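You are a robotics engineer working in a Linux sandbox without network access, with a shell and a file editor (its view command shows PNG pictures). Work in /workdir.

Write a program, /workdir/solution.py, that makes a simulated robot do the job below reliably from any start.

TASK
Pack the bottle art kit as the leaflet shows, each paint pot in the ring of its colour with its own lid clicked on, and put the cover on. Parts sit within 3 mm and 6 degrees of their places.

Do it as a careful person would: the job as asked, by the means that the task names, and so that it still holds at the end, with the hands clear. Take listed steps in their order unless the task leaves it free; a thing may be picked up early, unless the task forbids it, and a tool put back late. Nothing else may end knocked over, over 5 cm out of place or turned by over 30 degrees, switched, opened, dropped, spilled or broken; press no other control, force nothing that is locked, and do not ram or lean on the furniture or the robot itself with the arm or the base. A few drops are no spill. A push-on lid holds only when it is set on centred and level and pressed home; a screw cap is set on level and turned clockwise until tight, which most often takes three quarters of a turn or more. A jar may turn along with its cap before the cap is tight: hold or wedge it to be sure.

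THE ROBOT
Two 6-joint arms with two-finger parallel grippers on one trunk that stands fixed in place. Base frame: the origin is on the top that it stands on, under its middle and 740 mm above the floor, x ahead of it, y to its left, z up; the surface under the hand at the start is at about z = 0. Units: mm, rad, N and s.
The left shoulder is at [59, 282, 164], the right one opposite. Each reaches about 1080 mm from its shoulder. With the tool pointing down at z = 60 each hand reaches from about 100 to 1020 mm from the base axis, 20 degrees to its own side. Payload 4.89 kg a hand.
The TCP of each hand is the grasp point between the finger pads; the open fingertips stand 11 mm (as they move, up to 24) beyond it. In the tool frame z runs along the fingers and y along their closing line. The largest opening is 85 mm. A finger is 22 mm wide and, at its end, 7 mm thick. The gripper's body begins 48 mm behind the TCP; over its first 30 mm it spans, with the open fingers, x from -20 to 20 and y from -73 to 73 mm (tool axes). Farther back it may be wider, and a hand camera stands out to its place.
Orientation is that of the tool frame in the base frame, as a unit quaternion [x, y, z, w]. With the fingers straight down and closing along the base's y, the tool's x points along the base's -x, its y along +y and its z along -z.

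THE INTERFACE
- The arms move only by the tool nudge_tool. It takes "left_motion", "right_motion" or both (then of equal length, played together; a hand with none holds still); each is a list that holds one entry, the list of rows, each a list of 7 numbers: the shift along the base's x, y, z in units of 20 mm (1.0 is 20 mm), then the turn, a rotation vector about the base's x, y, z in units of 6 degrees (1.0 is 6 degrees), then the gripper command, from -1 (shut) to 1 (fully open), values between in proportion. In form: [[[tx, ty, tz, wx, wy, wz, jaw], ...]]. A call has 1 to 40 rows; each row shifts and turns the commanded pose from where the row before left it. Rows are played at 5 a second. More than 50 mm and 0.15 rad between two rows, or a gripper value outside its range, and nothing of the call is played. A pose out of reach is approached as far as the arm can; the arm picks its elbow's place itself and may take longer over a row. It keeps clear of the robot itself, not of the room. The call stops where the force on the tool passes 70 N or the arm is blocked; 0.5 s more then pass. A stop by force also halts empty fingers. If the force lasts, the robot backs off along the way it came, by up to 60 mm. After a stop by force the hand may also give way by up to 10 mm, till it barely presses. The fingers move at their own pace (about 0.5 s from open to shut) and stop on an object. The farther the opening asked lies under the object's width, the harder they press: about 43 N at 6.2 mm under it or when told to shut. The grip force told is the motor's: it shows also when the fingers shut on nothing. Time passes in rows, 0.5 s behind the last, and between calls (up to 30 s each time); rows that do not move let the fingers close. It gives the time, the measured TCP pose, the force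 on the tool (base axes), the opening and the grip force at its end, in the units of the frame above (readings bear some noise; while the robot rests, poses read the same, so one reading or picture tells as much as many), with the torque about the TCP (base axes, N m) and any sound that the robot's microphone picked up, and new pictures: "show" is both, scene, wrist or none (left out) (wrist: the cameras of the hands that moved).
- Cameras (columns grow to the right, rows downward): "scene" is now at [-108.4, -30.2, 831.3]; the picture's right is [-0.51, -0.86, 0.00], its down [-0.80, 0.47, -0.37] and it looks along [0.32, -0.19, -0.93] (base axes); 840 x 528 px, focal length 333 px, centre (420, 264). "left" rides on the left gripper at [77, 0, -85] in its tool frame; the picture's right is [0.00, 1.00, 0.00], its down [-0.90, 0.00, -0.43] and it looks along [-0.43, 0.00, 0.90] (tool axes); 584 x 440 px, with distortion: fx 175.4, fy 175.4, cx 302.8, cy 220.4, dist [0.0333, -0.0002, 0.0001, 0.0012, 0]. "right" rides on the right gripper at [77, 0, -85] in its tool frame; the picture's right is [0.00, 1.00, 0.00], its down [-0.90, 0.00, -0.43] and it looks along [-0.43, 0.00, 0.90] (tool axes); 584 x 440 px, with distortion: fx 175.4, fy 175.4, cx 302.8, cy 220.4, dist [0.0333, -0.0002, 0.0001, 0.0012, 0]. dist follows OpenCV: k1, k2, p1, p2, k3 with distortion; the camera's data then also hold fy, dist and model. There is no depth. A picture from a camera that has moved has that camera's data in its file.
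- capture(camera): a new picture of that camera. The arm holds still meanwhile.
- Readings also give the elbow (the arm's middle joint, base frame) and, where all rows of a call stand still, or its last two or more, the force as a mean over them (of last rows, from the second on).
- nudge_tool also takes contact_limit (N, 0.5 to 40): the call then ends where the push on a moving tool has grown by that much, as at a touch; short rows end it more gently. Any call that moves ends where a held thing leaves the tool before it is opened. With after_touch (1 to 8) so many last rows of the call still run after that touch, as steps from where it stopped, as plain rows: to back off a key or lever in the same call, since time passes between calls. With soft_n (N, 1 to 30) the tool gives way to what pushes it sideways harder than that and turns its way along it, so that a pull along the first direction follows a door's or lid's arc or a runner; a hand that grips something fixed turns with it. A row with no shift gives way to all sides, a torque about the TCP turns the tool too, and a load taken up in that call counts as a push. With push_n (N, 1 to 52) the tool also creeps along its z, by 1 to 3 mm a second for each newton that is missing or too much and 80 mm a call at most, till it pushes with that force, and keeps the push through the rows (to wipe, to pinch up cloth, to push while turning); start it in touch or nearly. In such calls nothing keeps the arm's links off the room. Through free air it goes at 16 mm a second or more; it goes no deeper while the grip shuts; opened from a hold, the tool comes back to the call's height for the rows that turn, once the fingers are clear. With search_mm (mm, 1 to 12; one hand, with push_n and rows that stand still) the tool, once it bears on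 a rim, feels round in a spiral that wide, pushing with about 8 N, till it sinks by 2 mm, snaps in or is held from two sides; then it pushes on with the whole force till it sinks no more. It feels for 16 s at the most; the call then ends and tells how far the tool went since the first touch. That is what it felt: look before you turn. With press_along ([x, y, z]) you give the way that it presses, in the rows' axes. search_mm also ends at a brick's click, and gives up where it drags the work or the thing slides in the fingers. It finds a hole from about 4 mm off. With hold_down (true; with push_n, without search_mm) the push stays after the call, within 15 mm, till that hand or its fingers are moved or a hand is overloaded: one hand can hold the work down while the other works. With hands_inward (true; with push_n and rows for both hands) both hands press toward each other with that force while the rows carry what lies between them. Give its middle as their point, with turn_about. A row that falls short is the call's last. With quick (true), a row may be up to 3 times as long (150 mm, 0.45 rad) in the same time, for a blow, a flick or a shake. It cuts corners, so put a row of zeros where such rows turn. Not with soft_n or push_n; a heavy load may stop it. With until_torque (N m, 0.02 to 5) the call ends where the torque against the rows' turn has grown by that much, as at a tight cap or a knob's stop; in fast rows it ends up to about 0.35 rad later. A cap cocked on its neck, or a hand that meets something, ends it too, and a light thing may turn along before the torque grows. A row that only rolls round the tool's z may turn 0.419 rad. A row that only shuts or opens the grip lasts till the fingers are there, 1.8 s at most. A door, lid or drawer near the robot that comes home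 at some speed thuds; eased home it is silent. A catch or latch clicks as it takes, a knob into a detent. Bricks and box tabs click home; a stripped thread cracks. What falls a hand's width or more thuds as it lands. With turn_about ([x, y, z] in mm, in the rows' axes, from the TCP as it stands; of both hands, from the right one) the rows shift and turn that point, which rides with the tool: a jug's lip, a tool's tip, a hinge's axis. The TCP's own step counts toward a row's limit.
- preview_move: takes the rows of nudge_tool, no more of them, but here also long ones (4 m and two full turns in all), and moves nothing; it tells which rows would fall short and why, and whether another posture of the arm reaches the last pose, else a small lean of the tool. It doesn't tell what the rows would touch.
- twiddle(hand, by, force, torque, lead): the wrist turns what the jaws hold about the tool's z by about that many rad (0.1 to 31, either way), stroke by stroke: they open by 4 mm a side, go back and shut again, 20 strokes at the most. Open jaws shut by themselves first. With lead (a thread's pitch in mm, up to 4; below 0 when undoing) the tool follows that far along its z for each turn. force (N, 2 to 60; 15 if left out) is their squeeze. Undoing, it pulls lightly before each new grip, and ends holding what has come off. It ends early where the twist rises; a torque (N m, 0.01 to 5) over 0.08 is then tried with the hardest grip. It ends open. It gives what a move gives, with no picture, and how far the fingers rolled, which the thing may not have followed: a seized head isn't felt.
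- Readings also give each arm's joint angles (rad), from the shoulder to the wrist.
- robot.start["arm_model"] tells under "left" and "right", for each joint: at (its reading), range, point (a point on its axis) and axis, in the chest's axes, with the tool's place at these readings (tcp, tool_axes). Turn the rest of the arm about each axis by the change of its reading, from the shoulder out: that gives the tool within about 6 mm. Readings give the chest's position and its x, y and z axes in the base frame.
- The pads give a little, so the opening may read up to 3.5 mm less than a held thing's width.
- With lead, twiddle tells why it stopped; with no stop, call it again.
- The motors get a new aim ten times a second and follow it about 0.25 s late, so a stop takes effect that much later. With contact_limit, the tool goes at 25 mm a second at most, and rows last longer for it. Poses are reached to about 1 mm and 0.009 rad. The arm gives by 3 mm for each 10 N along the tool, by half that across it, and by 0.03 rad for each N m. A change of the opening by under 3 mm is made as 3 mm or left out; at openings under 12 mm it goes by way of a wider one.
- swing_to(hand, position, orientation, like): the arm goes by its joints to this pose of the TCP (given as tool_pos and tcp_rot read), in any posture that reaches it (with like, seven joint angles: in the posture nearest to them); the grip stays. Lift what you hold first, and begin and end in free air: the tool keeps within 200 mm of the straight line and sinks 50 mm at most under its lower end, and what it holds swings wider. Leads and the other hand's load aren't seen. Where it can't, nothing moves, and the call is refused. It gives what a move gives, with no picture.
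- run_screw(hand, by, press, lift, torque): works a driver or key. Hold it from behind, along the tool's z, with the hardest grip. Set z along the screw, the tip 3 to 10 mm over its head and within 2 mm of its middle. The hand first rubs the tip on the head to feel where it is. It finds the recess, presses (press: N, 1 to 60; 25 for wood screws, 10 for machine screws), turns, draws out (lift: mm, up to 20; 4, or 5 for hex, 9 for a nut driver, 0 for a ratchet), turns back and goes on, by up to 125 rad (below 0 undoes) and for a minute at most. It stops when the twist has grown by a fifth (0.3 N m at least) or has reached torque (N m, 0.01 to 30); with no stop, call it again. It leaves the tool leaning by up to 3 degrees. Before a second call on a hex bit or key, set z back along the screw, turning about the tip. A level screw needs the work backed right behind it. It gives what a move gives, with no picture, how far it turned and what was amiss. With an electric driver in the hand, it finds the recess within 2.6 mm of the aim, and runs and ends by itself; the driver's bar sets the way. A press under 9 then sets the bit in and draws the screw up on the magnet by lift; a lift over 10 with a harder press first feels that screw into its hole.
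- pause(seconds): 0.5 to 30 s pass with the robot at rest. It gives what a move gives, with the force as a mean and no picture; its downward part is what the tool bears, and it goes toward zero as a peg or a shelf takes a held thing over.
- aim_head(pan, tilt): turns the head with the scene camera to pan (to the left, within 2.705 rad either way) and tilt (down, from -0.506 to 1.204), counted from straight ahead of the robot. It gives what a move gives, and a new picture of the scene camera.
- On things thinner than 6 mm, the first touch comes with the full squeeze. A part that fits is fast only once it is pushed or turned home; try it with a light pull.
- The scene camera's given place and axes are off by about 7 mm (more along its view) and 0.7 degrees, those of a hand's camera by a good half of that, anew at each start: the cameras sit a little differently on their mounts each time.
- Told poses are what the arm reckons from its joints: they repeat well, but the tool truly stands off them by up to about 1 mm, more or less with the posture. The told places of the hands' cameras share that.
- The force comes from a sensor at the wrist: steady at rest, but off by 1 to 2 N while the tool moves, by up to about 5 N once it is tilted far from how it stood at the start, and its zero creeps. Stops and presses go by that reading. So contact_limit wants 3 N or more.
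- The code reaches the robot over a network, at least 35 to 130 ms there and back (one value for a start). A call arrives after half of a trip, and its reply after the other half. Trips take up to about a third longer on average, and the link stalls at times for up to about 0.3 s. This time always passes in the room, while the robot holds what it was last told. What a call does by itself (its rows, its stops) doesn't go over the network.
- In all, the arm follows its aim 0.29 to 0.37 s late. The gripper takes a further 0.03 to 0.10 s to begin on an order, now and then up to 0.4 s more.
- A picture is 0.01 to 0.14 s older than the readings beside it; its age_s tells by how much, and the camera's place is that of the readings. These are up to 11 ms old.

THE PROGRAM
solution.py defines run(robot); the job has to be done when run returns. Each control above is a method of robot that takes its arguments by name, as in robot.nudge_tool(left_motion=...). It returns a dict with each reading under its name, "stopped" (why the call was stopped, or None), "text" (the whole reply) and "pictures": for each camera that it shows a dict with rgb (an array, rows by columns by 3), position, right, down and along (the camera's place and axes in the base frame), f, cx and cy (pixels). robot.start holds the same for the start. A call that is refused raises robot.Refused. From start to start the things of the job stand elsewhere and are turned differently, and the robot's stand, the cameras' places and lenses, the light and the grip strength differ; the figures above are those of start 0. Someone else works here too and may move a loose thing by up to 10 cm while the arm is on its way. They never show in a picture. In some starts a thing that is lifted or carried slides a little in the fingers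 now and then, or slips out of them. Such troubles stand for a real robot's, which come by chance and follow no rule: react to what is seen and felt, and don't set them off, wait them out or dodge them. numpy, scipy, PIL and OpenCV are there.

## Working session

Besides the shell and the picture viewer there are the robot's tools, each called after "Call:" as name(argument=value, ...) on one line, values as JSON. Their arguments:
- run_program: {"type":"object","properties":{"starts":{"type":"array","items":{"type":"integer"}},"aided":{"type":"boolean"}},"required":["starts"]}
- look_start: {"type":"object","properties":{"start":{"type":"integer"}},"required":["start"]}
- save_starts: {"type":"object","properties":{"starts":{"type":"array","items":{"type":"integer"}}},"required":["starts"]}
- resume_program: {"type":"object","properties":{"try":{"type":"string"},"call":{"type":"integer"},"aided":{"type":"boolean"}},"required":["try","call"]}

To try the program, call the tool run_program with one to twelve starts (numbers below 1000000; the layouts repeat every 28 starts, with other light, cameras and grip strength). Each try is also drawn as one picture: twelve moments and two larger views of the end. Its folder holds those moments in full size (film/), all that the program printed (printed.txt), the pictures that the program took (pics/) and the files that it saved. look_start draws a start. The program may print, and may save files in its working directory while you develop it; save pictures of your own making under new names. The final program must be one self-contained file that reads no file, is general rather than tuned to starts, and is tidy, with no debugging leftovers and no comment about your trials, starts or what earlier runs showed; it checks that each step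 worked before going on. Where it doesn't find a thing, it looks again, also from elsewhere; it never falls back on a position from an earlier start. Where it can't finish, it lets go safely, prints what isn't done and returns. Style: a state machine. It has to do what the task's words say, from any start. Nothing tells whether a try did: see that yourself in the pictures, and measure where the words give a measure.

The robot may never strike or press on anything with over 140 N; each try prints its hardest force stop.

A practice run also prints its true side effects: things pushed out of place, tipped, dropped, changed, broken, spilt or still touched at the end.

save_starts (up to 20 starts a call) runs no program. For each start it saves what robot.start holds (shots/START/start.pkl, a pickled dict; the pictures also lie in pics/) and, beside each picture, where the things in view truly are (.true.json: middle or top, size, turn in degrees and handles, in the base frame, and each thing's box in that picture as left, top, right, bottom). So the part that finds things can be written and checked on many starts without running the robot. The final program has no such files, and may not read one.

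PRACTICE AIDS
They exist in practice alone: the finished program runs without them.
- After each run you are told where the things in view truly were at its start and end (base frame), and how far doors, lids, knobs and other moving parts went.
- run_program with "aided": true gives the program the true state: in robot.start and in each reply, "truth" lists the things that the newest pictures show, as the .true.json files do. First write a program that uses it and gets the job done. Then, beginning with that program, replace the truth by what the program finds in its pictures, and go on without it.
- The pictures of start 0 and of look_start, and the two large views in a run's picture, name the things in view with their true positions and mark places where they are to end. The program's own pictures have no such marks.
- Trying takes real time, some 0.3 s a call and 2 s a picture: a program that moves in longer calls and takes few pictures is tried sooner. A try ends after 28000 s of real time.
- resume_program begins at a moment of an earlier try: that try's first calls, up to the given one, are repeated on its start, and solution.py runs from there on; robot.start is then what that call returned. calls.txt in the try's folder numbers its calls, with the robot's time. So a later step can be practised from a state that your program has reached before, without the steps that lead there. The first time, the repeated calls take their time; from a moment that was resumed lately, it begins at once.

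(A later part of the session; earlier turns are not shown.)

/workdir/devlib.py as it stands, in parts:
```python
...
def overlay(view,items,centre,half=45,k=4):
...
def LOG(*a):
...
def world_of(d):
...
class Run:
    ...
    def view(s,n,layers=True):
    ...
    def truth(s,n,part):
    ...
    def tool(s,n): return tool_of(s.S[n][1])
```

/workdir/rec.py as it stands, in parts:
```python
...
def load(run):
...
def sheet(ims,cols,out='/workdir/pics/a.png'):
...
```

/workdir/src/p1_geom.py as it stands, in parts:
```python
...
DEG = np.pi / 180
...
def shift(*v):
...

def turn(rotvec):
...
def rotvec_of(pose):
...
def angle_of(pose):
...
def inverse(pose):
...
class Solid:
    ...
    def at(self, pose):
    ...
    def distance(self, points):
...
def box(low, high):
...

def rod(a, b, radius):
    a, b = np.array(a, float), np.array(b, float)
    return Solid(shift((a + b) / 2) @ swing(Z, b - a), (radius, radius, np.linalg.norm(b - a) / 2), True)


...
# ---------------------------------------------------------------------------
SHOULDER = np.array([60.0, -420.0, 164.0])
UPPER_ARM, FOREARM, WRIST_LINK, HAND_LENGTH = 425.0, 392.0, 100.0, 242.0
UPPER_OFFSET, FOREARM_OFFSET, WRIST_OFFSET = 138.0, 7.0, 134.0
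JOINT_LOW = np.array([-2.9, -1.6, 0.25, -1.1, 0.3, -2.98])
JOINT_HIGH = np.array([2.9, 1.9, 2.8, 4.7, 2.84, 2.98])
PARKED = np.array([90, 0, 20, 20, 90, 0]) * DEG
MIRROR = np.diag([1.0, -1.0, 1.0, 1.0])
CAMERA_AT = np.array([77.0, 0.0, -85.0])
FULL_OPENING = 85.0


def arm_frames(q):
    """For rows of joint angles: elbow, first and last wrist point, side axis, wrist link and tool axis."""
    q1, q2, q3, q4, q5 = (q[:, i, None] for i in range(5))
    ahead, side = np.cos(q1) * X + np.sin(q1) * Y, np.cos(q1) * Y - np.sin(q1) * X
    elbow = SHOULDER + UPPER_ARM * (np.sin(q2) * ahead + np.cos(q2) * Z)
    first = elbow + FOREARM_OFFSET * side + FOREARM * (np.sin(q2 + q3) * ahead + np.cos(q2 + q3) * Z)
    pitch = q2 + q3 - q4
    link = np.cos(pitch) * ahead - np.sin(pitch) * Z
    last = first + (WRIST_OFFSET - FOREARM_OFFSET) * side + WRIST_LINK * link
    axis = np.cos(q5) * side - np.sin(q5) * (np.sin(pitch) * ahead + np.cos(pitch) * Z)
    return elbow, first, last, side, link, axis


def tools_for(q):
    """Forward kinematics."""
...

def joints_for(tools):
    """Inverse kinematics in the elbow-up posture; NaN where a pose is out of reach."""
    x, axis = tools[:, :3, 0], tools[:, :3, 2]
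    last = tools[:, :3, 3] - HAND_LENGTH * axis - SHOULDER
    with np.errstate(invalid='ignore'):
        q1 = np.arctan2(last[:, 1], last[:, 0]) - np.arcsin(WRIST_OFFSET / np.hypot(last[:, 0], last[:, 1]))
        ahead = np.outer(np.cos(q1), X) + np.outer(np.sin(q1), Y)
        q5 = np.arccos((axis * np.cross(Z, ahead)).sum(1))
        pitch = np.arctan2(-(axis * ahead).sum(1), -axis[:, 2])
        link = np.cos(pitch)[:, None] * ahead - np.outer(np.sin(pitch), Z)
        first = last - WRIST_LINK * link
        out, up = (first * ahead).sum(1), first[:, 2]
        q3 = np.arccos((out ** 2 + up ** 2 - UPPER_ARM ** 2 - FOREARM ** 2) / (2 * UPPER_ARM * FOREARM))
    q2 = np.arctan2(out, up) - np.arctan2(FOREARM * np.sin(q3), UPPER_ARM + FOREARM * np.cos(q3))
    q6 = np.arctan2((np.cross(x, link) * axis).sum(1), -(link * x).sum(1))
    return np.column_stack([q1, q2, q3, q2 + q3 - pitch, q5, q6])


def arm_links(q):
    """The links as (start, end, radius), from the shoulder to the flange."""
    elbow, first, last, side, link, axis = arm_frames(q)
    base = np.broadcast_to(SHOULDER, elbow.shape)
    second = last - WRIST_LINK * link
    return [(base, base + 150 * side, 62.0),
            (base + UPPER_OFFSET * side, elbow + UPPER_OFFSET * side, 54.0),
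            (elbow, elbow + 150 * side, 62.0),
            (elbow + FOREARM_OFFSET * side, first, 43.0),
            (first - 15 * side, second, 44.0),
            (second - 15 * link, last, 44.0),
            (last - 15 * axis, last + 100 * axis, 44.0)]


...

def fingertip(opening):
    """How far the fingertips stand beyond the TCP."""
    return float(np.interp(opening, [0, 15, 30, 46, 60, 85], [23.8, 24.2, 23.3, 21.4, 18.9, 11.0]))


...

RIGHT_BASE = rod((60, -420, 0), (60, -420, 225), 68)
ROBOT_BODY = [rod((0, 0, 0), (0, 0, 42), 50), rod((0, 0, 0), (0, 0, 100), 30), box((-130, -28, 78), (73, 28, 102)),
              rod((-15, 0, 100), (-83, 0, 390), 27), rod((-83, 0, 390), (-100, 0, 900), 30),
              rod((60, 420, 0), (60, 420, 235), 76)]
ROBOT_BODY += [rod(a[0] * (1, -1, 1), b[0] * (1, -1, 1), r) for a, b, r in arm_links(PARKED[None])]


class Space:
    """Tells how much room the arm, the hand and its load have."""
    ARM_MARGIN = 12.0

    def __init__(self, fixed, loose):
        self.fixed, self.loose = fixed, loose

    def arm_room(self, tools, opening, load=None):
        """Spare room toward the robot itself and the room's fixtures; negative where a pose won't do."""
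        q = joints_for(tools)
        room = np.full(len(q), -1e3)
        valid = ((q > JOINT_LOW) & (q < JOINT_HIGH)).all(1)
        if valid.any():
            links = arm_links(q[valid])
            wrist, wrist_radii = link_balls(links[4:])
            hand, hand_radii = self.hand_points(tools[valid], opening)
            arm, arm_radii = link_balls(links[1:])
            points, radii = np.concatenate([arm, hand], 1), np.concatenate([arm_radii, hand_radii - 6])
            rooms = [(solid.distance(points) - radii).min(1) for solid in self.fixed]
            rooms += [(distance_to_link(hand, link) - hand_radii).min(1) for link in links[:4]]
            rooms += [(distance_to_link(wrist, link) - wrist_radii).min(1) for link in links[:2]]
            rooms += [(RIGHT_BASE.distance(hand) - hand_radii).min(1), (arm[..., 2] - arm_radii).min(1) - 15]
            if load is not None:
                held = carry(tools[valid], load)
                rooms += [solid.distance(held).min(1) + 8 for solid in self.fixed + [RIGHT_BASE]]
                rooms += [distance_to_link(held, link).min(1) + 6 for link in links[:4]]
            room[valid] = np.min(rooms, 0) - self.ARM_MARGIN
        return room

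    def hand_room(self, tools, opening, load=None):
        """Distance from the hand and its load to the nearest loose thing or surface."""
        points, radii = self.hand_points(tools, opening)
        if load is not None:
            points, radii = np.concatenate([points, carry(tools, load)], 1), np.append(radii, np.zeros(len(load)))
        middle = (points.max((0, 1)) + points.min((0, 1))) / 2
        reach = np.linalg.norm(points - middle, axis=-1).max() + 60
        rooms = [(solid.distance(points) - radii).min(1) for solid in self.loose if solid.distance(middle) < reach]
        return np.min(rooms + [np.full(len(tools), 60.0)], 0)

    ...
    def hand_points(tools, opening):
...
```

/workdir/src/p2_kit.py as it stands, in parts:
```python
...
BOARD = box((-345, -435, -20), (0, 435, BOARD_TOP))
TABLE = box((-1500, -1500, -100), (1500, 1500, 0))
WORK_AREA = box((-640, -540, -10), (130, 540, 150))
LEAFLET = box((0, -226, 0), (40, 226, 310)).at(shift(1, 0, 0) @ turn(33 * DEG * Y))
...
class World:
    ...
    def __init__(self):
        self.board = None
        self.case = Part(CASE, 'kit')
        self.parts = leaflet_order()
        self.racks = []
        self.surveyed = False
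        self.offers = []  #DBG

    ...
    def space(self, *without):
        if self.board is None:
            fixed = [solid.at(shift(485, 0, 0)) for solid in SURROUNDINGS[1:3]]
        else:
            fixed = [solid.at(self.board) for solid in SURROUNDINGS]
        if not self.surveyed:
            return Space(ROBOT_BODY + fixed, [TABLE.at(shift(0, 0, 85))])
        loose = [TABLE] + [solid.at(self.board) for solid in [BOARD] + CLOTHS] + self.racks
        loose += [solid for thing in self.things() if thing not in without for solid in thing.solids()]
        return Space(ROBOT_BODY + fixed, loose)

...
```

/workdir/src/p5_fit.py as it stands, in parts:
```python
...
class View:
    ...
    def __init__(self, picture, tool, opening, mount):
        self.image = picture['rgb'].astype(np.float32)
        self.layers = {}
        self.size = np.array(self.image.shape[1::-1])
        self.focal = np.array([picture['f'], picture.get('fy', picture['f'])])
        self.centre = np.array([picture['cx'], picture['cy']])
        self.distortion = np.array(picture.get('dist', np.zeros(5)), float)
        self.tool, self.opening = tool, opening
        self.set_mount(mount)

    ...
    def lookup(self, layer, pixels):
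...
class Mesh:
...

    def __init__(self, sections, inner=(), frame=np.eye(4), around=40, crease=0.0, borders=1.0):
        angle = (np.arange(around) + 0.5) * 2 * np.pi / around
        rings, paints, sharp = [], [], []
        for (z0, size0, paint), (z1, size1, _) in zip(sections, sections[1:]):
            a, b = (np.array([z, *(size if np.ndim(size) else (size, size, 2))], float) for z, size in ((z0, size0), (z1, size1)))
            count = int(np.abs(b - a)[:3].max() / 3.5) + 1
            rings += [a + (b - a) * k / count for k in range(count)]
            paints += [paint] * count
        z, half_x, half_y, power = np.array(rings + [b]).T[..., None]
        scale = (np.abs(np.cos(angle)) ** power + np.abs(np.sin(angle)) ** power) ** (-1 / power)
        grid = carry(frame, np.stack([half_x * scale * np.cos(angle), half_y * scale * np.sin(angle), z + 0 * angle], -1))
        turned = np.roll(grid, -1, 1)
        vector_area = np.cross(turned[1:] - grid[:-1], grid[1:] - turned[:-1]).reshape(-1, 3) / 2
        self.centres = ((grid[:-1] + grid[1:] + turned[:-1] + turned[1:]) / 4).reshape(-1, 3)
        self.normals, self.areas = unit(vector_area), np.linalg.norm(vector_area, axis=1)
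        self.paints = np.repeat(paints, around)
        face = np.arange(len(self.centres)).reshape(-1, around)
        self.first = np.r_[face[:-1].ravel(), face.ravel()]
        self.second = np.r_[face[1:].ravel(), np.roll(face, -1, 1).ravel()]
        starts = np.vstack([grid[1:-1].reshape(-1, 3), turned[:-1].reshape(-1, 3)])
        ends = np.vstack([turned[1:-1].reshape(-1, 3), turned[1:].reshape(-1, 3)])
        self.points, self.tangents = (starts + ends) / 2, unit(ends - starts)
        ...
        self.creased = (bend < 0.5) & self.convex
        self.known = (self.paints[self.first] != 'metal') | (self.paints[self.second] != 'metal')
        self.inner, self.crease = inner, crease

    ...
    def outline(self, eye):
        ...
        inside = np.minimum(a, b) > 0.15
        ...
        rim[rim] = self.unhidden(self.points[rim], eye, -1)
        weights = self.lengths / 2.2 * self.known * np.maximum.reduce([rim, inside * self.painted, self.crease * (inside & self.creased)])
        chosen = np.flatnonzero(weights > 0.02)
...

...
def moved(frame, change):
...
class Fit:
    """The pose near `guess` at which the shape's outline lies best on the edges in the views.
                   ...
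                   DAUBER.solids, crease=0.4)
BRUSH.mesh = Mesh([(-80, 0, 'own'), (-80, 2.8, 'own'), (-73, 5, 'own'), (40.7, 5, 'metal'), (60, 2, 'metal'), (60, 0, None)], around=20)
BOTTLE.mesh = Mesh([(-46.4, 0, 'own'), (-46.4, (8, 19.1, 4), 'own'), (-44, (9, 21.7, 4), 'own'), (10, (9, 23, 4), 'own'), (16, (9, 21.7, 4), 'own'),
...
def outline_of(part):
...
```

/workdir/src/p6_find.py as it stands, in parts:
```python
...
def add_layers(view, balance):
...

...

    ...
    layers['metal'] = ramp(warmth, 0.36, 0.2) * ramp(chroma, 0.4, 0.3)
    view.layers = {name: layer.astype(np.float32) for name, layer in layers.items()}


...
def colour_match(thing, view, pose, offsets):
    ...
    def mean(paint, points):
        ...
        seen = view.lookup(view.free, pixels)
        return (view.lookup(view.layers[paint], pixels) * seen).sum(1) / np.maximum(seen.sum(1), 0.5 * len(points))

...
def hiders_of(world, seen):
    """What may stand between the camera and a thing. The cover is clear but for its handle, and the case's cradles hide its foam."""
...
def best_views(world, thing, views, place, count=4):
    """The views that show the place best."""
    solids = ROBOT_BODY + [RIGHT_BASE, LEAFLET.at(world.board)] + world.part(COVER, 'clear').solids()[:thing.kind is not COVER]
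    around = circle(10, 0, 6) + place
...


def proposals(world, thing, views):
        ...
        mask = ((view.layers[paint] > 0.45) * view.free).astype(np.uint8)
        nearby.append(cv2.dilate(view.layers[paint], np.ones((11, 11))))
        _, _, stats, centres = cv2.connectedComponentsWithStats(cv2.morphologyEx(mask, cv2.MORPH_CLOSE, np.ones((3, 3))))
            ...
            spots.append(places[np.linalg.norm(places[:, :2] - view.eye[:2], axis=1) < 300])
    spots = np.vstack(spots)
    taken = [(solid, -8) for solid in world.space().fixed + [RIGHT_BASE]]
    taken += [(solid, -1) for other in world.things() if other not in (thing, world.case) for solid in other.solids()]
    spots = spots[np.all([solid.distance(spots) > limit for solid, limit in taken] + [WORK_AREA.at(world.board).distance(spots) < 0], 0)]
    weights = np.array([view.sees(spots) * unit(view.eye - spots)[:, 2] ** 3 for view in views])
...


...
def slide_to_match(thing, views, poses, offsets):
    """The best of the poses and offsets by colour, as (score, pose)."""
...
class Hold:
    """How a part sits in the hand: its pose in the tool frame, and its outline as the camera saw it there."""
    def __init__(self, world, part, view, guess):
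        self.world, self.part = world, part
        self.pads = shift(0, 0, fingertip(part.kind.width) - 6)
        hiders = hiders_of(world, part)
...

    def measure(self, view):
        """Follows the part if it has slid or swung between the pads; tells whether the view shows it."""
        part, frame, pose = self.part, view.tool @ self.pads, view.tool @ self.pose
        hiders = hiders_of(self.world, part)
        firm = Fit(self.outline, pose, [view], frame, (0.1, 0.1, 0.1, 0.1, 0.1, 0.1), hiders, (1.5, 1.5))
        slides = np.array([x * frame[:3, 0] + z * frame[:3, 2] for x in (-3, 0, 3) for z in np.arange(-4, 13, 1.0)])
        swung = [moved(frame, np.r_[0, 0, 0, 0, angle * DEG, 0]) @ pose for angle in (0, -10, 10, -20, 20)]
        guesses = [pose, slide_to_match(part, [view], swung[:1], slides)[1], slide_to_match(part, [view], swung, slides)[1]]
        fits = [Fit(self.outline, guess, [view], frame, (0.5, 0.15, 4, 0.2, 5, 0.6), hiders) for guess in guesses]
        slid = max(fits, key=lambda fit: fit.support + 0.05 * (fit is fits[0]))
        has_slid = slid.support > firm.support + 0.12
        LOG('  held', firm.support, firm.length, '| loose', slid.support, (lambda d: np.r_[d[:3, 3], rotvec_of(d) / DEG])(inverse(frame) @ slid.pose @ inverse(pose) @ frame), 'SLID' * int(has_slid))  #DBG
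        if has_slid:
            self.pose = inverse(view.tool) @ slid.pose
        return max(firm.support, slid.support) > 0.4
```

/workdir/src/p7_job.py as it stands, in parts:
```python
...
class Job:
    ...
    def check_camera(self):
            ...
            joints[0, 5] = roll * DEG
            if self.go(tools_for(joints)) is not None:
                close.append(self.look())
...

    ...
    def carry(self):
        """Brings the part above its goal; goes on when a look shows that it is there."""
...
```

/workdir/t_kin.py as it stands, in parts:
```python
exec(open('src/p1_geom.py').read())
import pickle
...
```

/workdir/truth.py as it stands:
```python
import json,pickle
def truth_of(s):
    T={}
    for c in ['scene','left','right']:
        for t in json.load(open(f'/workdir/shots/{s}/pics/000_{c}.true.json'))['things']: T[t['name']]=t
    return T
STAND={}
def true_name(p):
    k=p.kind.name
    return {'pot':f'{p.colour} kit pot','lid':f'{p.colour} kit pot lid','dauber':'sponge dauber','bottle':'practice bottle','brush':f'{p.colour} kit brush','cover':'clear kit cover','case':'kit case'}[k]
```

```bash
cd /workdir && python3 - <<'E'
p='src/p1_geom.py'; s=open(p).read()
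i=s.index('SHOULDER = np'); j=s.index('def joints_for')
s=s[:i]+'''SHOULDER = np.array([60.0, -420.0, 164.0])
UPPER_ARM, FOREARM, WRIST_LINK, HAND_LENGTH, WRIST_OFFSET = 425.0, 392.0, 100.0, 242.0, 134.0
CHAIN = [(shift(SHOULDER), Z), (np.eye(4), Y), (shift(0, 0, UPPER_ARM), Y),         # way to each joint, and its axis
         (shift(0, 7, FOREARM) @ turn(90 * DEG * Y), -Y), (shift(0, WRIST_OFFSET - 7, WRIST_LINK), -Z),
         (shift(0, HAND_LENGTH, 0) @ turn(90 * DEG * Y) @ turn(-90 * DEG * X), Z)]
JOINT_LOW = np.array([-2.9, -1.6, 0.25, -1.1, 0.3, -2.98])
JOINT_HIGH = np.array([2.9, 1.9, 2.8, 4.7, 2.84, 2.98])
PARKED = np.array([90, 0, 20, 20, 90, 0]) * DEG
MIRROR = np.diag([1.0, -1.0, 1.0, 1.0])
CAMERA_AT = np.array([77.0, 0.0, -85.0])
FULL_OPENING = 85.0


def link_frames(q):
    """Forward kinematics: for rows of joint angles, the base's frame and that behind each joint. The last is the tool's."""
    frames = [np.tile(np.eye(4), (len(q), 1, 1))]
    for (way, axis), angles in zip(CHAIN, q.T):
        joint = frames[0].copy()
        joint[:, :3, :3] = Rotation.from_rotvec(np.outer(angles, axis)).as_matrix()
        frames.append(frames[-1] @ way @ joint)
    return frames


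'''+s[j:]
i=s.index('def arm_links'); j=s.index('def fingertip')
s=s[:i]+'''# The robot as the arm's controller keeps it apart from itself: capsules (frame, start, end, radius).
STAND = [(0, (0, 0, 0), (0, 0, 26), 52), (0, (0, 0, 0), (0, 0, 81), 32), (0, (-2, 0, 103), (-75, 0, 409), 18),
         (0, (-86, 0, 419), (-100, 0, 900), 18), (0, (64, 412, 42), (43, 427, 175), 87),
         (0, (53, 446, 160), (-82, 414, 187), 75), (0, (-84, 428, 164), (-81, 426, 589), 54)]
BASE = [(0, (73, -415, 35), (50, -421, 190), 86)]
UPPER = [(1, (0, 56, 13), (0, 134, -2), 69), (2, (0, 135, -6), (0, 152, 384), 82)]
ELBOW = [(3, (0, 18, -6), (0, 124, 7), 64)]
LOWER = [(3, (0, -14, 12), (0, 18, 414), 49)]
WRIST = [(4, (0, -17, 11), (0, 116, -9), 49), (4, (0, 143, -37), (0, 145, 104), 21), (5, (0, -31, 0), (0, 90, 0), 37)]
HAND = [(6, (0, 0, -129), (-9, 0, -101), 47), (6, (0, -60, -47), (0, 60, -47), 19),
        (6, (0, -46, 0), (0, 46, 0), 12), (6, (49, 0, -110), (80, 0, -98), 17)]
KEPT_APART = [(UPPER[1:] + ELBOW + LOWER + WRIST + HAND, STAND), (WRIST + HAND, BASE + UPPER), (LOWER, BASE), (HAND, LOWER)]


def capsules_at(frames, capsules):
    """Starts, spans and radii of the capsules."""
    ends = np.stack([carry(frames[frame], (start, end)) for frame, start, end, _ in capsules], 1)
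    return ends[:, :, 0], ends[:, :, 1] - ends[:, :, 0], np.array([capsule[3] for capsule in capsules], float)


def room_between(first, second):
    """The least distance between two sets of capsules, for each pose."""
    u, v, w = first[1][:, :, None], second[1][:, None], first[0][:, :, None] - second[0][:, None]
    uu, uv, vv, uw, vw = ((a * b).sum(-1) for a, b in ((u, u), (u, v), (v, v), (u, w), (v, w)))
    s = np.clip((uv * vw - vv * uw) / np.maximum(uu * vv - uv ** 2, 1e-6), 0, 1)
    t = np.clip((uv * s + vw) / vv, 0, 1)
    s = np.clip((uv * t - uw) / np.maximum(uu, 1e-6), 0, 1)
    return (np.linalg.norm(w + s[..., None] * u - t[..., None] * v, axis=-1) - first[2][:, None] - second[2]).min((1, 2))


def bare_links(frames, capsules):
    """The links with their true thickness."""
    starts, spans, radii = capsules_at(frames, capsules)
    return starts, spans, np.clip(radii, 44, 62)


'''+s[j:]
i=s.index('RIGHT_BASE = rod'); j=s.index('    def hand_room')
s=s[:i]+'''ROBOT_BODY = [rod((0, 0, 0), (0, 0, 42), 50), rod((0, 0, 0), (0, 0, 100), 30), box((-130, -28, 78), (73, 28, 102)),
              rod((-15, 0, 100), (-83, 0, 390), 27), rod((-83, 0, 390), (-100, 0, 900), 30),
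              rod((60, -420, 0), (60, -420, 225), 68), rod((60, 420, 0), (60, 420, 235), 76),
              rod((60, 420, 164), (-140, 420, 164), 62)]


class Space:
    """Tells how much room the arm, the hand and its load have.

    fixed: the room's fixtures; loose: what the hand has to pass; refused: poses that the arm would not take.
    """

    def __init__(self, fixed, loose, refused):
        self.fixed, self.loose, self.refused = fixed, loose, refused

    def arm_room(self, tools, opening, load=None):
        """Spare room toward the robot itself and the fixtures; negative where a pose won't do."""
        q = joints_for(tools)
        room = np.full(len(q), -1e3)
        valid = ((q > JOINT_LOW) & (q < JOINT_HIGH)).all(1)
        if valid.any():
            frames, tools = link_frames(q[valid]), tools[valid]
            rooms = [room_between(capsules_at(frames, a), capsules_at(frames, b)) - 4 for a, b in KEPT_APART]
            starts, spans, radii = bare_links(frames, ELBOW + LOWER + WRIST)
            arm = starts[:, None] + np.linspace(0, 1, 6)[:, None, None] * spans[:, None]
            hand, hand_radii = self.hand_points(tools, opening)
            rooms += [(solid.distance(arm) - radii).min((1, 2)) - 12 for solid in self.fixed + [TABLE.at(shift(0, 0, 15))]]
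            rooms += [(solid.distance(hand) - hand_radii).min(1) - 5 for solid in self.fixed + ROBOT_BODY]
            rooms += [np.linalg.norm(tools[:, :3, 3] - pose[:3, 3], axis=1) + 150 * angle_of(tools @ inverse(pose)) - 25
                      for pose in self.refused]
            if load is not None:
                held = carry(tools, load)
                rooms += [solid.distance(held).min(1) - 4 for solid in self.fixed + ROBOT_BODY]
                rooms += [room_between((held, 0 * held, np.zeros(len(load))), bare_links(frames, UPPER + LOWER)) - 6]
            room[valid] = np.min(rooms, 0)
        return room

'''+s[j:]
s=s.replace('''def rod(a, b, radius):''','''def rod(a, b, radius):''')
s=s.replace('''ROBOT_BODY = [rod((0, 0, 0), (0, 0, 42)''','''TABLE = box((-1500, -1500, -100), (1500, 1500, 0))
ROBOT_BODY = [rod((0, 0, 0), (0, 0, 42)''')
open(p,'w').write(s)

p='src/p2_kit.py'; s=open(p).read()
s=s.replace('TABLE = box((-1500, -1500, -100), (1500, 1500, 0))\n','')
s=s.replace("Space(ROBOT_BODY + fixed, [TABLE.at(shift(0, 0, 85))])","Space(fixed, [TABLE.at(shift(0, 0, 85))], self.refused)").replace("Space(ROBOT_BODY + fixed, loose)","Space(fixed, loose, self.refused)")
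s=s.replace("        self.racks = []\n","        self.racks = []\n        self.refused = []\n")
open(p,'w').write(s)
p='src/p3_plan.py'; s=open(p).read()
s=s.replace("world.space().fixed + [RIGHT_BASE]","world.space().fixed + ROBOT_BODY"); open(p,'w').write(s)
p='src/p6_find.py'; s=open(p).read()
s=s.replace("world.space().fixed + [RIGHT_BASE]","world.space().fixed + ROBOT_BODY").replace("ROBOT_BODY + [RIGHT_BASE, LEAFLET.at(world.board)]","ROBOT_BODY + [LEAFLET.at(world.board)]"); open(p,'w').write(s)
p='src/p4_arm.py'; s=open(p).read()
s=s.replace("tools_for(joints)","link_frames(joints)[-1]"); open(p,'w').write(s)
p='src/p7_job.py'; s=open(p).read()
s=s.replace("tools_for(joints)","link_frames(joints)[-1]"); open(p,'w').write(s)
E
grep -n "RIGHT_BASE\|tools_for\|arm_links\|ARM_MARGIN" src/*.py; cat > t15.py <<'E'
from devlib import *
ok,bad,prev,why=pickle.load(open('prevdata.pkl','rb'))
print(np.abs(link_frames(joints_for(ok[:500]))[-1]-ok[:500]).max())
sp=Space([],[],[]); import time; t=time.time()
rb=sp.arm_room(bad,46); ro=sp.arm_room(ok[:8000],46); print(time.time()-t,np.percentile(rb,[5,50,90,95,99]),(ro>0).mean())
E
python3 t15.py; cat t_plan.py
```

```text
3.979039320256561e-13
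0.9349415302276611 [-16.79  -6.17  -2.33  -1.02   2.23] 0.941875
from devlib import *
from truth import *
import time,sys
def world_of(s):
    T=truth_of(s); w=World(); w.surveyed=True
    b=T['purple kit brush']['centre']
    w.board=shift(b[0]+238,b[1]+265,0)
    for p in [w.case]+w.parts:
        t=T.get(true_name(p))
        if t is None:
            if p.kind is BRUSH: t=dict(T['purple kit brush']); t['centre']=[b[0]-50,b[1],24]
            else: continue
        p.pose=true_pose(p,t)
    w.note_racks()
    return w
if __name__=='__main__':
  for s in (range(int(sys.argv[1]),28,2) if len(sys.argv)<3 else eval(sys.argv[2])):
    t0=time.time(); w=world_of(s); tool=shift(350,-100,150)@DOWN; out=[]
    d=plan_slide(w)
    if d is not None: out.append(f'SLIDE {d}'); w.case.pose=shift(d)@w.case.pose
    for p in w.parts:
      for _ in range(4*(p.pose is not None)):
        T=plan_transfer(w,p,tool) or plan_clearing(w,p,tool)
        if T is None: out.append(f'{p}: FAIL'); break
        k=T.pick; q=T.part; held=inverse(k.grasp); pl=T.places(held)
        r1=plan_route(w.space(),tool,raised(k.tool,LOOK_HEIGHT,k.along),k.opening)
        r2=plan_route(w.space(q),raised(k.tool,LOOK_HEIGHT,k.along),raised(pl[0][1],ABOVE_PLACE,T.surface()[:3,2]),q.kind.width,carry(held,q.kind.skin))
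        if r1 is None or r2 is None or k.cost+pl[0][0]>8 or T.spot is not None: out.append(f"{q.colour[:3]}{q.kind.name[0]} l{hand_lean(k.tool[None])[0]:.0f}/{hand_lean(pl[0][1][None])[0]:.0f} o{k.opening-q.kind.width} c{k.cost:.0f}/{pl[0][0]:.0f}"+(' R1' if r1 is None else '')+(' R2' if r2 is None else '')+('' if T.spot is None else f' {q.middle().round()}->{carry(T.spot,q.kind.middle).round()}'))
        tool=raised(pl[0][1],55); q.pose=T.goal()
        if T.spot is None: break
      p.pose=w.case.pose@p.place; p.packed=True
    print(s,f'{time.time()-t0:.0f}s',' | '.join(out),flush=True)
```

```bash
cd /workdir && cat > t16.py <<'E'
from devlib import *
import sys
r=Run(sys.argv[1]); ims=[]
for n in eval(sys.argv[2]):
    d=r.D[n]; w=world_of(d); p=w.parts[d['part']]; v=r.view(n,False)
    pose=v.tool@d['held'] if d['held'] is not None else p.pose
    ims.append(overlay(v,[(outline_of(p),pose,hiders_of(w,p))],carry(pose,p.kind.middle),int(sys.argv[3]),int(sys.argv[4])))
sheet(ims,int(sys.argv[5]))
E
grep -A12 "CHOOSE purple brush 294" runs/016_start4/log.txt | cut -c1-100 | grep -E "load|grip|check"; python3 t16.py 016_start4 "[299,302,306,309]" 130 2 2
```

```text
  grip 299 9.9 [-0.76, 0.21, 0.38] [-0.1, -0.6, 0.6]
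  load 302 [202.25, -181.49, 79.38] T[202, -181, 81] y-90 t6 off [1.55, 37.98, 3.02]
  load 304 [203.82, -182.61, 51.52] T[203, -182, 54] y-90 t6 off [0.63, 10.3, 0.23]
```

View /workdir/pics/a.png

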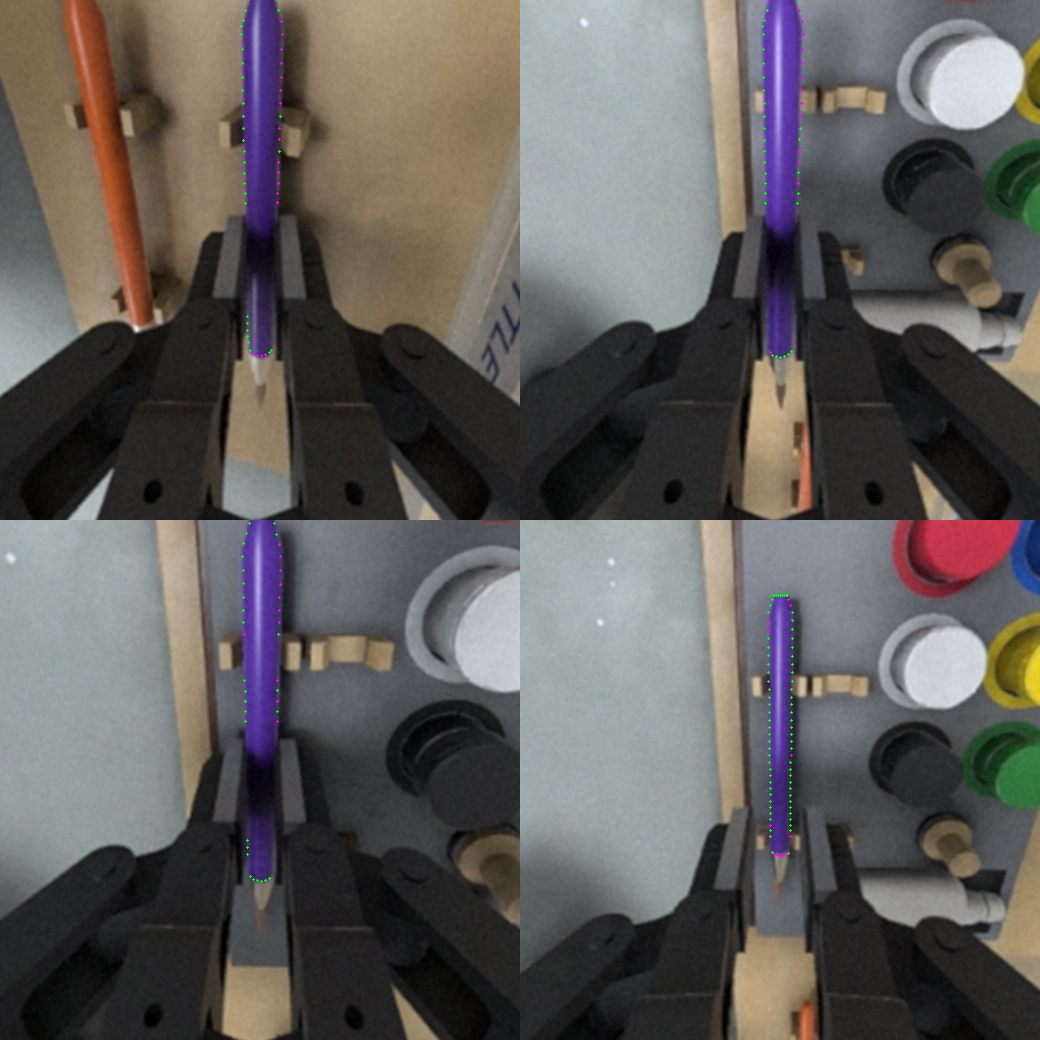

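```bash
cd /workdir && python3 - <<'E'
p='src/p5_fit.py'; s=open(p).read()
s=s.replace("around=40, crease=0.0, borders=1.0):","around=40, crease=0.0, borders=1.0, hoops=1.0):")
s=s.replace("""        self.known = (self.paints[self.first] != 'metal') | (self.paints[self.second] != 'metal')
""","""        self.weights = self.lengths / 2.2 * ((self.paints[self.first] != 'metal') | (self.paints[self.second] != 'metal'))
        self.weights[:face[1:].size] *= hoops
""").replace("weights = self.lengths / 2.2 * self.known * np.maximum","weights = self.weights * np.maximum")
s=s.replace("(60, 0, None)], around=20)","(60, 0, None)], around=20, hoops=3.0)")
s=s.replace("self.image = picture['rgb'].astype(np.float32)","self.image = picture['rgb'].astype(np.float32)")
open(p,'w').write(s)
p='src/p6_find.py'; s=open(p).read()
s=s.replace("view.layers = {name: layer.astype(np.float32) for name, layer in layers.items()}","view.layers = {name: layer.astype(np.float16) for name, layer in layers.items()}")
s=s.replace("cv2.dilate(view.layers[paint], np.ones((11, 11)))","cv2.dilate(view.layers[paint].astype(np.float32), np.ones((11, 11)))")
s=s.replace("return (view.lookup(view.layers[paint], pixels) * seen).sum(1) /","return (view.lookup(view.layers[paint], pixels) * seen).sum(1, float) /")
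s=s.replace("""    spots = np.vstack(spots)
    taken""","""    spots = np.vstack(spots)
    if not len(spots):
        return []
    taken""")
i=s.index("    def measure(self, view):")
s=s[:i]+'''    def measure(self, view):
        """Follows the part if it has slid or swung between the pads; tells whether the view shows it."""
        part, frame, pose = self.part, view.tool @ self.pads, view.tool @ self.pose
        hiders = hiders_of(self.world, part)
        firm = Fit(self.outline, pose, [view], frame, (0.3, 0.2, 0.3, 0.1, 0.3, 0.3), hiders, (1.5, 1.5))
        slides = np.array([x * frame[:3, 0] + z * frame[:3, 2] for x in np.arange(-13.5, 14, 1.5) for z in np.arange(-6, 14, 1.5)])
        swung = [moved(frame, np.r_[0, 0, 0, 0, angle * DEG, 0]) @ pose for angle in (0, -8, 8, -18, 18)]
        guesses = [pose, slide_to_match(part, [view], swung[:1], slides)[1], slide_to_match(part, [view], swung, slides)[1]]
        fits = [Fit(self.outline, guess, [view], frame, (4, 0.2, 4, 0.2, 3, 0.6), hiders) for guess in guesses]
        slid = max(fits, key=lambda fit: fit.support - 0.004 * angle_of(fit.pose @ inverse(pose)) / DEG)
        has_slid = slid.support > firm.support + 0.15
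        self.dbg = firm, slid  #DBG
        LOG('  held', firm.support, firm.length, '| loose', slid.support, (lambda d: np.r_[d[:3, 3], rotvec_of(d) / DEG])(inverse(frame) @ slid.pose @ inverse(pose) @ frame), 'SLID' * int(has_slid))  #DBG
        if has_slid:
            self.pose, self.has_slid = inverse(view.tool) @ slid.pose, True
        return max(firm.support, slid.support) > 0.4
'''
s=s.replace("        self.world, self.part = world, part\n        self.pads","        self.world, self.part, self.has_slid = world, part, False\n        self.pads")
open(p,'w').write(s)
E
cat > t_hold.py <<'E'
from devlib import *
import sys,copy
rng=np.random.default_rng(0)
runs=[['016_start2','016_start5','016_start25'],['016_start4','016_start6','016_start13']][int(sys.argv[1])]
res=[]
for run in runs:
    r=Run(run); H=None
    for n,d in r.D.items():
        if d['state'] not in('grasp','look_at_load'): continue
        w=world_of(d); p=w.parts[d['part']]; v=r.view(n); t=r.truth(n,p)
        if d['state']=='grasp':
            tool=p.pose@d['grasp']; H=Hold(w,p,v,shift((inverse(v.tool)@tool)[:3,3]*(1,0,1))@inverse(d['grasp'])); k=0; continue
        H.world,H.part=w,p; k+=1; before=H.pose.copy(); H.has_slid=False
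        ok=H.measure(v); f,s=H.dbg
        dd=lambda a,b:np.r_[carry(a,p.kind.middle)-carry(b,p.kind.middle),rotvec_of(a@inverse(b))[1]/DEG]
        e=dd(inverse(v.tool)@s.pose,before)
        res.append((p.kind.name,'real',k,f.support,s.support,e))
        if H.has_slid or not ok: print(run,n,k,p,ok,'firm %.2f loose %.2f'%(f.support,s.support),e,'err vs truth',(carry(v.tool@H.pose,p.kind.middle)-t['centre'])@v.tool[:3,:3] if t else '')
        if k==2 and not H.has_slid:
            for _ in range(2):
                G=copy.copy(H); a=rng.uniform(-1.7,1.7); m=rng.uniform(3,10); G.pose=shift(-m*np.sin(a),0,-m*np.cos(a))@H.pose; G.measure(v)
                res.append((p.kind.name,'synth',m,G.dbg[0].support,G.dbg[1].support,dd(G.pose,H.pose)))
                if np.abs(res[-1][-1][:3]).max()>2: print('  synth miss',run,n,p,np.round([m*np.sin(a),m*np.cos(a)],1),'%.2f %.2f'%res[-1][3:5],res[-1][-1])
pickle.dump(res,open(f'hold{sys.argv[1]}.pkl','wb'))
E
cat par.sh; bash par.sh t_hold.py; python3 - <<'E'
import pickle,numpy as np
np.set_printoptions(precision=2,suppress=True,linewidth=200)
R=pickle.load(open('/workdir/hold0.pkl','rb'))+pickle.load(open('/workdir/hold1.pkl','rb'))
for k in ('pot','lid','dauber','bottle','brush','cover'):
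    a=[r for r in R if r[0]==k and r[1]=='real']; b=[r for r in R if r[0]==k and r[1]=='synth']
    print(k,len(a),'firm',np.percentile([r[3] for r in a],[0,5,50]),'gain',np.percentile([r[4]-r[3] for r in a],[50,95,100]),'loose |e| 90%',np.percentile(np.abs([r[5] for r in a]),90,0),'| synth firm',np.percentile([r[3] for r in b],[50,90,100]) if b else '')
E
```

```text
export OMP_NUM_THREADS=1 OPENBLAS_NUM_THREADS=1
(timeout 570 python3 "$1" 0 "${@:2}" > a.txt 2>&1 & timeout 570 python3 "$1" 1 "${@:2}" > b.txt 2>&1; wait); cat a.txt b.txt
  synth miss 016_start2 136 blue lid [-3.9 -0.1] 0.41 0.74 [ 7.7   0.03 -7.22 -3.19]
  synth miss 016_start2 171 white pot [4.5 6.1] 0.20 0.44 [-4.92  0.01 -7.05  0.13]
  synth miss 016_start2 171 white pot [3.4 4.6] 0.27 0.53 [9.44 0.   3.16 0.32]
016_start2 173 3 white pot True firm 0.72 loose 0.87 [-0.52 -0.01  1.05 -0.56] err vs truth [-0.28 -0.8   1.13]
  synth miss 016_start2 222 white lid [1.3 5.1] 0.44 0.64 [12.68 -0.01  7.35  1.53]
  synth miss 016_start2 222 white lid [1.7 5.1] 0.47 0.74 [13.92  0.03  4.41  0.84]
  synth miss 016_start2 262 sponge dauber [-8.7  1.4] 0.40 0.86 [ 5.35  0.07 -7.45 -6.63]
  synth miss 016_start2 262 sponge dauber [3.9 2.6] 0.37 0.89 [ 5.    0.08 -7.   -6.3 ]
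016_start2 275 1 white bottle True firm 0.31 loose 0.95 [ 4.86 -0.03  1.66  2.9 ] err vs truth [0.96 0.02 0.18]
  synth miss 016_start5 64 yellow pot [-1.4  4.2] 0.66 0.96 [ 2.34 -0.02 -2.43  2.23]
  synth miss 016_start5 64 yellow pot [-6.9  1.3] 0.34 0.94 [-0.29  0.07  2.3   3.08]
  synth miss 016_start5 79 blue pot [-4.9  6. ] 0.67 0.96 [ 2.66  0.02 -3.11  2.27]
  synth miss 016_start5 79 blue pot [-8.2  5. ] 0.46 0.94 [ 1.88  0.03 -2.04  2.49]
  synth miss 016_start5 114 yellow lid [-0.  6.] 0.11 0.93 [-1.62 -0.01  2.43 -1.35]
016_start5 168 1 white pot True firm 0.29 loose 0.70 [ 1.35 -0.    0.04  0.46] err vs truth [-0.14 -0.03 -0.29]
  synth miss 016_start5 170 white pot [-2.3  7.8] 0.19 0.79 [ 4.34 -0.02 -6.64 -0.14]
  synth miss 016_start5 170 white pot [6.3 7.2] 0.31 0.36 [-6.27  0.   -7.17 -0.  ]
  synth miss 016_start5 200 black lid [ 9.7 -0.6] 0.19 0.80 [-4.36 -0.01  1.37 17.45]
  synth miss 016_start5 220 white lid [-9.1  3.6] 0.39 0.61 [ 7.91 -0.03 -4.52  0.81]
  synth miss 016_start5 220 white lid [8.5 2.1] 0.22 0.64 [ 4.62  0.04 -5.11 -1.5 ]
  synth miss 016_start5 266 sponge dauber [-4.8  4.7] 0.66 0.98 [ 5.96 -0.09 -6.66  1.42]
  synth miss 016_start5 266 sponge dauber [-1.8  9.3] 0.35 0.83 [ 2.44 -0.06 -1.42  5.67]
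  synth miss 016_start5 281 white bottle [-8.1  0.1] 0.49 0.73 [ 1.28 -0.01 10.81 18.44]
016_start5 330 1 clear cover True firm 0.34 loose 0.92 [-0.15 -0.01  4.05  0.34] err vs truth [ 0.37 -0.67  0.05]
  synth miss 016_start5 332 clear cover [ 6.9 -0.1] 0.58 0.63 [-6.93  0.    0.1  -0.  ]
  synth miss 016_start25 89 blue pot [-3.9  4.4] 0.69 0.87 [ 2.67  0.07 -3.26  2.11]
  synth miss 016_start25 124 yellow lid [3.7 1.5] 0.52 0.82 [-2.33 -0.04  3.32 -2.08]
  synth miss 016_start25 196 white pot [-7.5  1. ] 0.17 0.79 [ 5.87  0.1  -1.34  0.4 ]
016_start25 245 1 white lid True firm 0.36 loose 0.83 [-1.75 -0.   -0.79  0.25] err vs truth 
  synth miss 016_start25 247 white lid [4.2 3.1] 0.18 0.78 [ 6.53  0.08 12.8  17.8 ]
  synth miss 016_start25 247 white lid [-6.4  6.4] 0.70 0.69 [ 6.38  0.   -6.41  0.  ]
016_start25 265 1 red lid True firm 0.00 loose 0.96 [ 8.51 -0.02  5.97 -0.31] err vs truth [-0.73  0.61  1.91]
  synth miss 016_start4 64 yellow pot [8.2 4.5] 0.00 1.00 [-2.76  0.01  1.9   0.05]
  synth miss 016_start4 64 yellow pot [2.9 7.6] 1.00 1.00 [-2.88  0.   -7.58 -0.  ]
  synth miss 016_start4 94 green lid [3.  1.1] 0.35 0.95 [-6.27 -0.04  6.33 -1.06]
  synth miss 016_start4 94 green lid [3. 3.] 0.54 0.97 [-6.55 -0.04  6.64 -1.29]
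  synth miss 016_start4 115 yellow lid [6.4 2.2] 0.27 0.71 [-7.19 -0.01  8.03 -0.68]
  synth miss 016_start4 136 blue lid [-3.9 -0.1] 0.38 0.83 [-7.35 -0.02  7.28 -0.78]
  synth miss 016_start4 171 white pot [4.5 6.1] 0.36 0.46 [-4.46  0.   -6.1  -0.  ]
  synth miss 016_start4 171 white pot [3.4 4.6] 0.27 0.63 [ 11.31  -0.01   8.65 -18.23]
  synth miss 016_start4 232 white lid [1.3 5.1] 0.33 0.70 [12.62  0.07  7.17  2.04]
  synth miss 016_start4 232 white lid [1.7 5.1] 0.43 0.70 [12.57  0.06  7.29  2.07]
016_start4 234 3 white lid True firm 0.64 loose 1.00 [-6.88 -0.03  6.76 -0.37] err vs truth 
  synth miss 016_start4 274 sponge dauber [-8.7  1.4] 0.31 0.86 [ 2.21 -0.03 -1.29  5.26]
016_start4 276 3 sponge dauber True firm 0.70 loose 0.94 [ 1.24  0.01 -1.25  0.49] err vs truth [ 1.48 -0.41 -2.18]
  synth miss 016_start4 289 white bottle [3.3 1. ] 0.57 0.63 [-3.27  0.   -0.98 -0.  ]
  synth miss 016_start6 64 yellow pot [-4.9  6. ] 0.42 0.87 [ 2.13 -0.01 -1.93  1.1 ]
  synth miss 016_start6 64 yellow pot [-8.2  5. ] 0.21 0.66 [ 11.66   0.12 -12.83  -7.52]
016_start6 137 3 blue lid True firm 0.68 loose 0.87 [ 2.01  0.   -2.18  0.73] err vs truth [ 1.56  0.37 -1.84]
  synth miss 016_start6 155 black pot [6.3 7.2] 0.32 0.92 [ 1.43  0.05 -2.97 -0.97]
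  synth miss 016_start6 227 white pot [-7.8  2.1] 0.13 0.91 [ 6.21 -0.   -4.09  1.01]
  synth miss 016_start6 227 white pot [9.7 1.1] 0.13 0.82 [-11.49  -0.09  11.05   0.45]
  synth miss 016_start6 258 black lid [-9.1  3.6] 0.29 0.59 [17.26  0.33 -8.47  0.49]
  synth miss 016_start6 278 white lid [-0.3  4.6] 0.50 0.62 [ 0.31  0.   -4.62 -0.  ]
  synth miss 016_start6 278 white lid [8.1 4.9] 0.17 0.82 [-0.75 -0.03  2.79 -0.06]
  synth miss 016_start6 321 sponge dauber [-8.1  0.1] 0.23 0.79 [ 6.63 -0.02 -7.98 -8.31]
  synth miss 016_start6 321 sponge dauber [1.2 3. ] 0.38 0.86 [ 7.74 -0.01 -9.72 -9.33]
016_start6 323 3 sponge dauber True firm 0.73 loose 0.88 [ 0.88 -0.   -0.24  0.02] err vs truth [ 0.18 -0.45 -2.01]
  synth miss 016_start6 363 purple brush [3.4 0.4] 0.70 0.84 [-3.44  0.   -0.39  0.  ]
  synth miss 016_start6 363 purple brush [3.2 1.4] 0.68 0.88 [-1.68 -0.09 -4.58 -1.52]
  synth miss 016_start13 64 yellow pot [-3.4  3.2] 0.64 0.95 [-0.43  0.04  2.63  3.67]
  synth miss 016_start13 64 yellow pot [4.4 1.1] 0.23 0.94 [-0.48  0.04  2.7   3.69]
016_start13 96 3 green lid True firm 0.73 loose 0.95 [ 1.91  0.03 -2.02  1.49] err vs truth [ 0.91  0.76 -1.86]
  synth miss 016_start13 114 yellow lid [6.5 3.5] 0.09 0.88 [-1.7  -0.02  2.54 -1.33]
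  synth miss 016_start13 114 yellow lid [5.6 0.1] 0.39 0.82 [-8.42 -0.06  9.87 -2.83]
016_start13 116 3 yellow lid True firm 0.61 loose 0.88 [ 9.   -0.11 -8.38 -7.49] err vs truth [ 8.48  0.45 -8.31]
  synth miss 016_start13 170 white pot [-2.5  8.4] 0.14 0.67 [ 4.71 -0.01 -9.35  0.99]
  synth miss 016_start13 170 white pot [-5.5 -0.5] 0.34 0.91 [ 6.03 -0.07 -3.95  1.61]
  synth miss 016_start13 200 black lid [3.9 0.2] 0.17 0.68 [-9.55 -0.02 10.17 -0.16]
  synth miss 016_start13 200 black lid [3.2 1.1] 0.14 0.84 [-8.48 -0.02  9.1  -0.59]
  synth miss 016_start13 221 white lid [-0.4  9.8] 0.48 0.59 [ 0.37  0.   -9.83  0.  ]
016_start13 245 3 red lid True firm 0.82 loose 1.00 [-9.57  0.02 10.47  0.41] err vs truth [-9.15 -1.15 10.36]
  synth miss 016_start13 264 sponge dauber [6.3 1.8] 0.57 0.91 [ 4.86  0.1  -5.08  2.06]
  synth miss 016_start13 264 sponge dauber [-5.   8.6] 0.31 0.91 [ 3.94  0.12 -3.73  3.26]
  synth miss 016_start13 279 white bottle [8.4 2.4] 0.27 0.70 [-0.76 -0.03 -3.13  5.03]
016_start13 294 2 purple brush True firm 0.79 loose 0.96 [-1.57  0.17  3.66 -1.9 ] err vs truth [-0.89 -1.    3.23]
016_start13 309 1 purple brush True firm 0.72 loose 0.91 [-5.    0.18 11.65 -6.41] err vs truth [-3.78 -0.92 11.02]
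016_start13 311 2 purple brush True firm 0.74 loose 0.96 [-5.56  0.03 12.81 -7.95] err vs truth [-9.41 -0.69 23.42]
  synth miss 016_start13 345 clear cover [4.5 1.6] 0.21 0.65 [-5.48 -0.01  0.37  1.21]
  synth miss 016_start13 345 clear cover [-7.2  2.6] 0.36 0.48 [ 7.22  0.   -2.64  0.  ]
pot 108 firm [0.29 0.77 0.93] gain [0.01 0.1  0.41] loose |e| 90% [1.28 0.07 1.66 1.2 ] | synth firm [0.33 0.65 1.  ]
lid 111 firm [0.   0.72 0.92] gain [0.   0.18 0.96] loose |e| 90% [2.13 0.05 2.21 0.83] | synth firm [0.35 0.52 0.7 ]
dauber 15 firm [0.7  0.72 0.93] gain [0.01 0.18 0.24] loose |e| 90% [0.93 0.03 1.3  0.52] | synth firm [0.36 0.58 0.66]
bottle 15 firm [0.31 0.72 0.95] gain [0.   0.26 0.64] loose |e| 90% [2.93 0.04 1.13 0.36] | synth firm [0.38 0.58 0.66]
brush 23 firm [0.72 0.74 0.92] gain [0.02 0.18 0.21] loose |e| 90% [1.94 0.15 4.48 3.48] | synth firm [0.66 0.71 0.8 ]
cover 8 firm [0.34 0.53 0.92] gain [0.01 0.39 0.58] loose |e| 90% [0.11 0.06 1.31 0.24] | synth firm [0.33 0.51 0.58]
```

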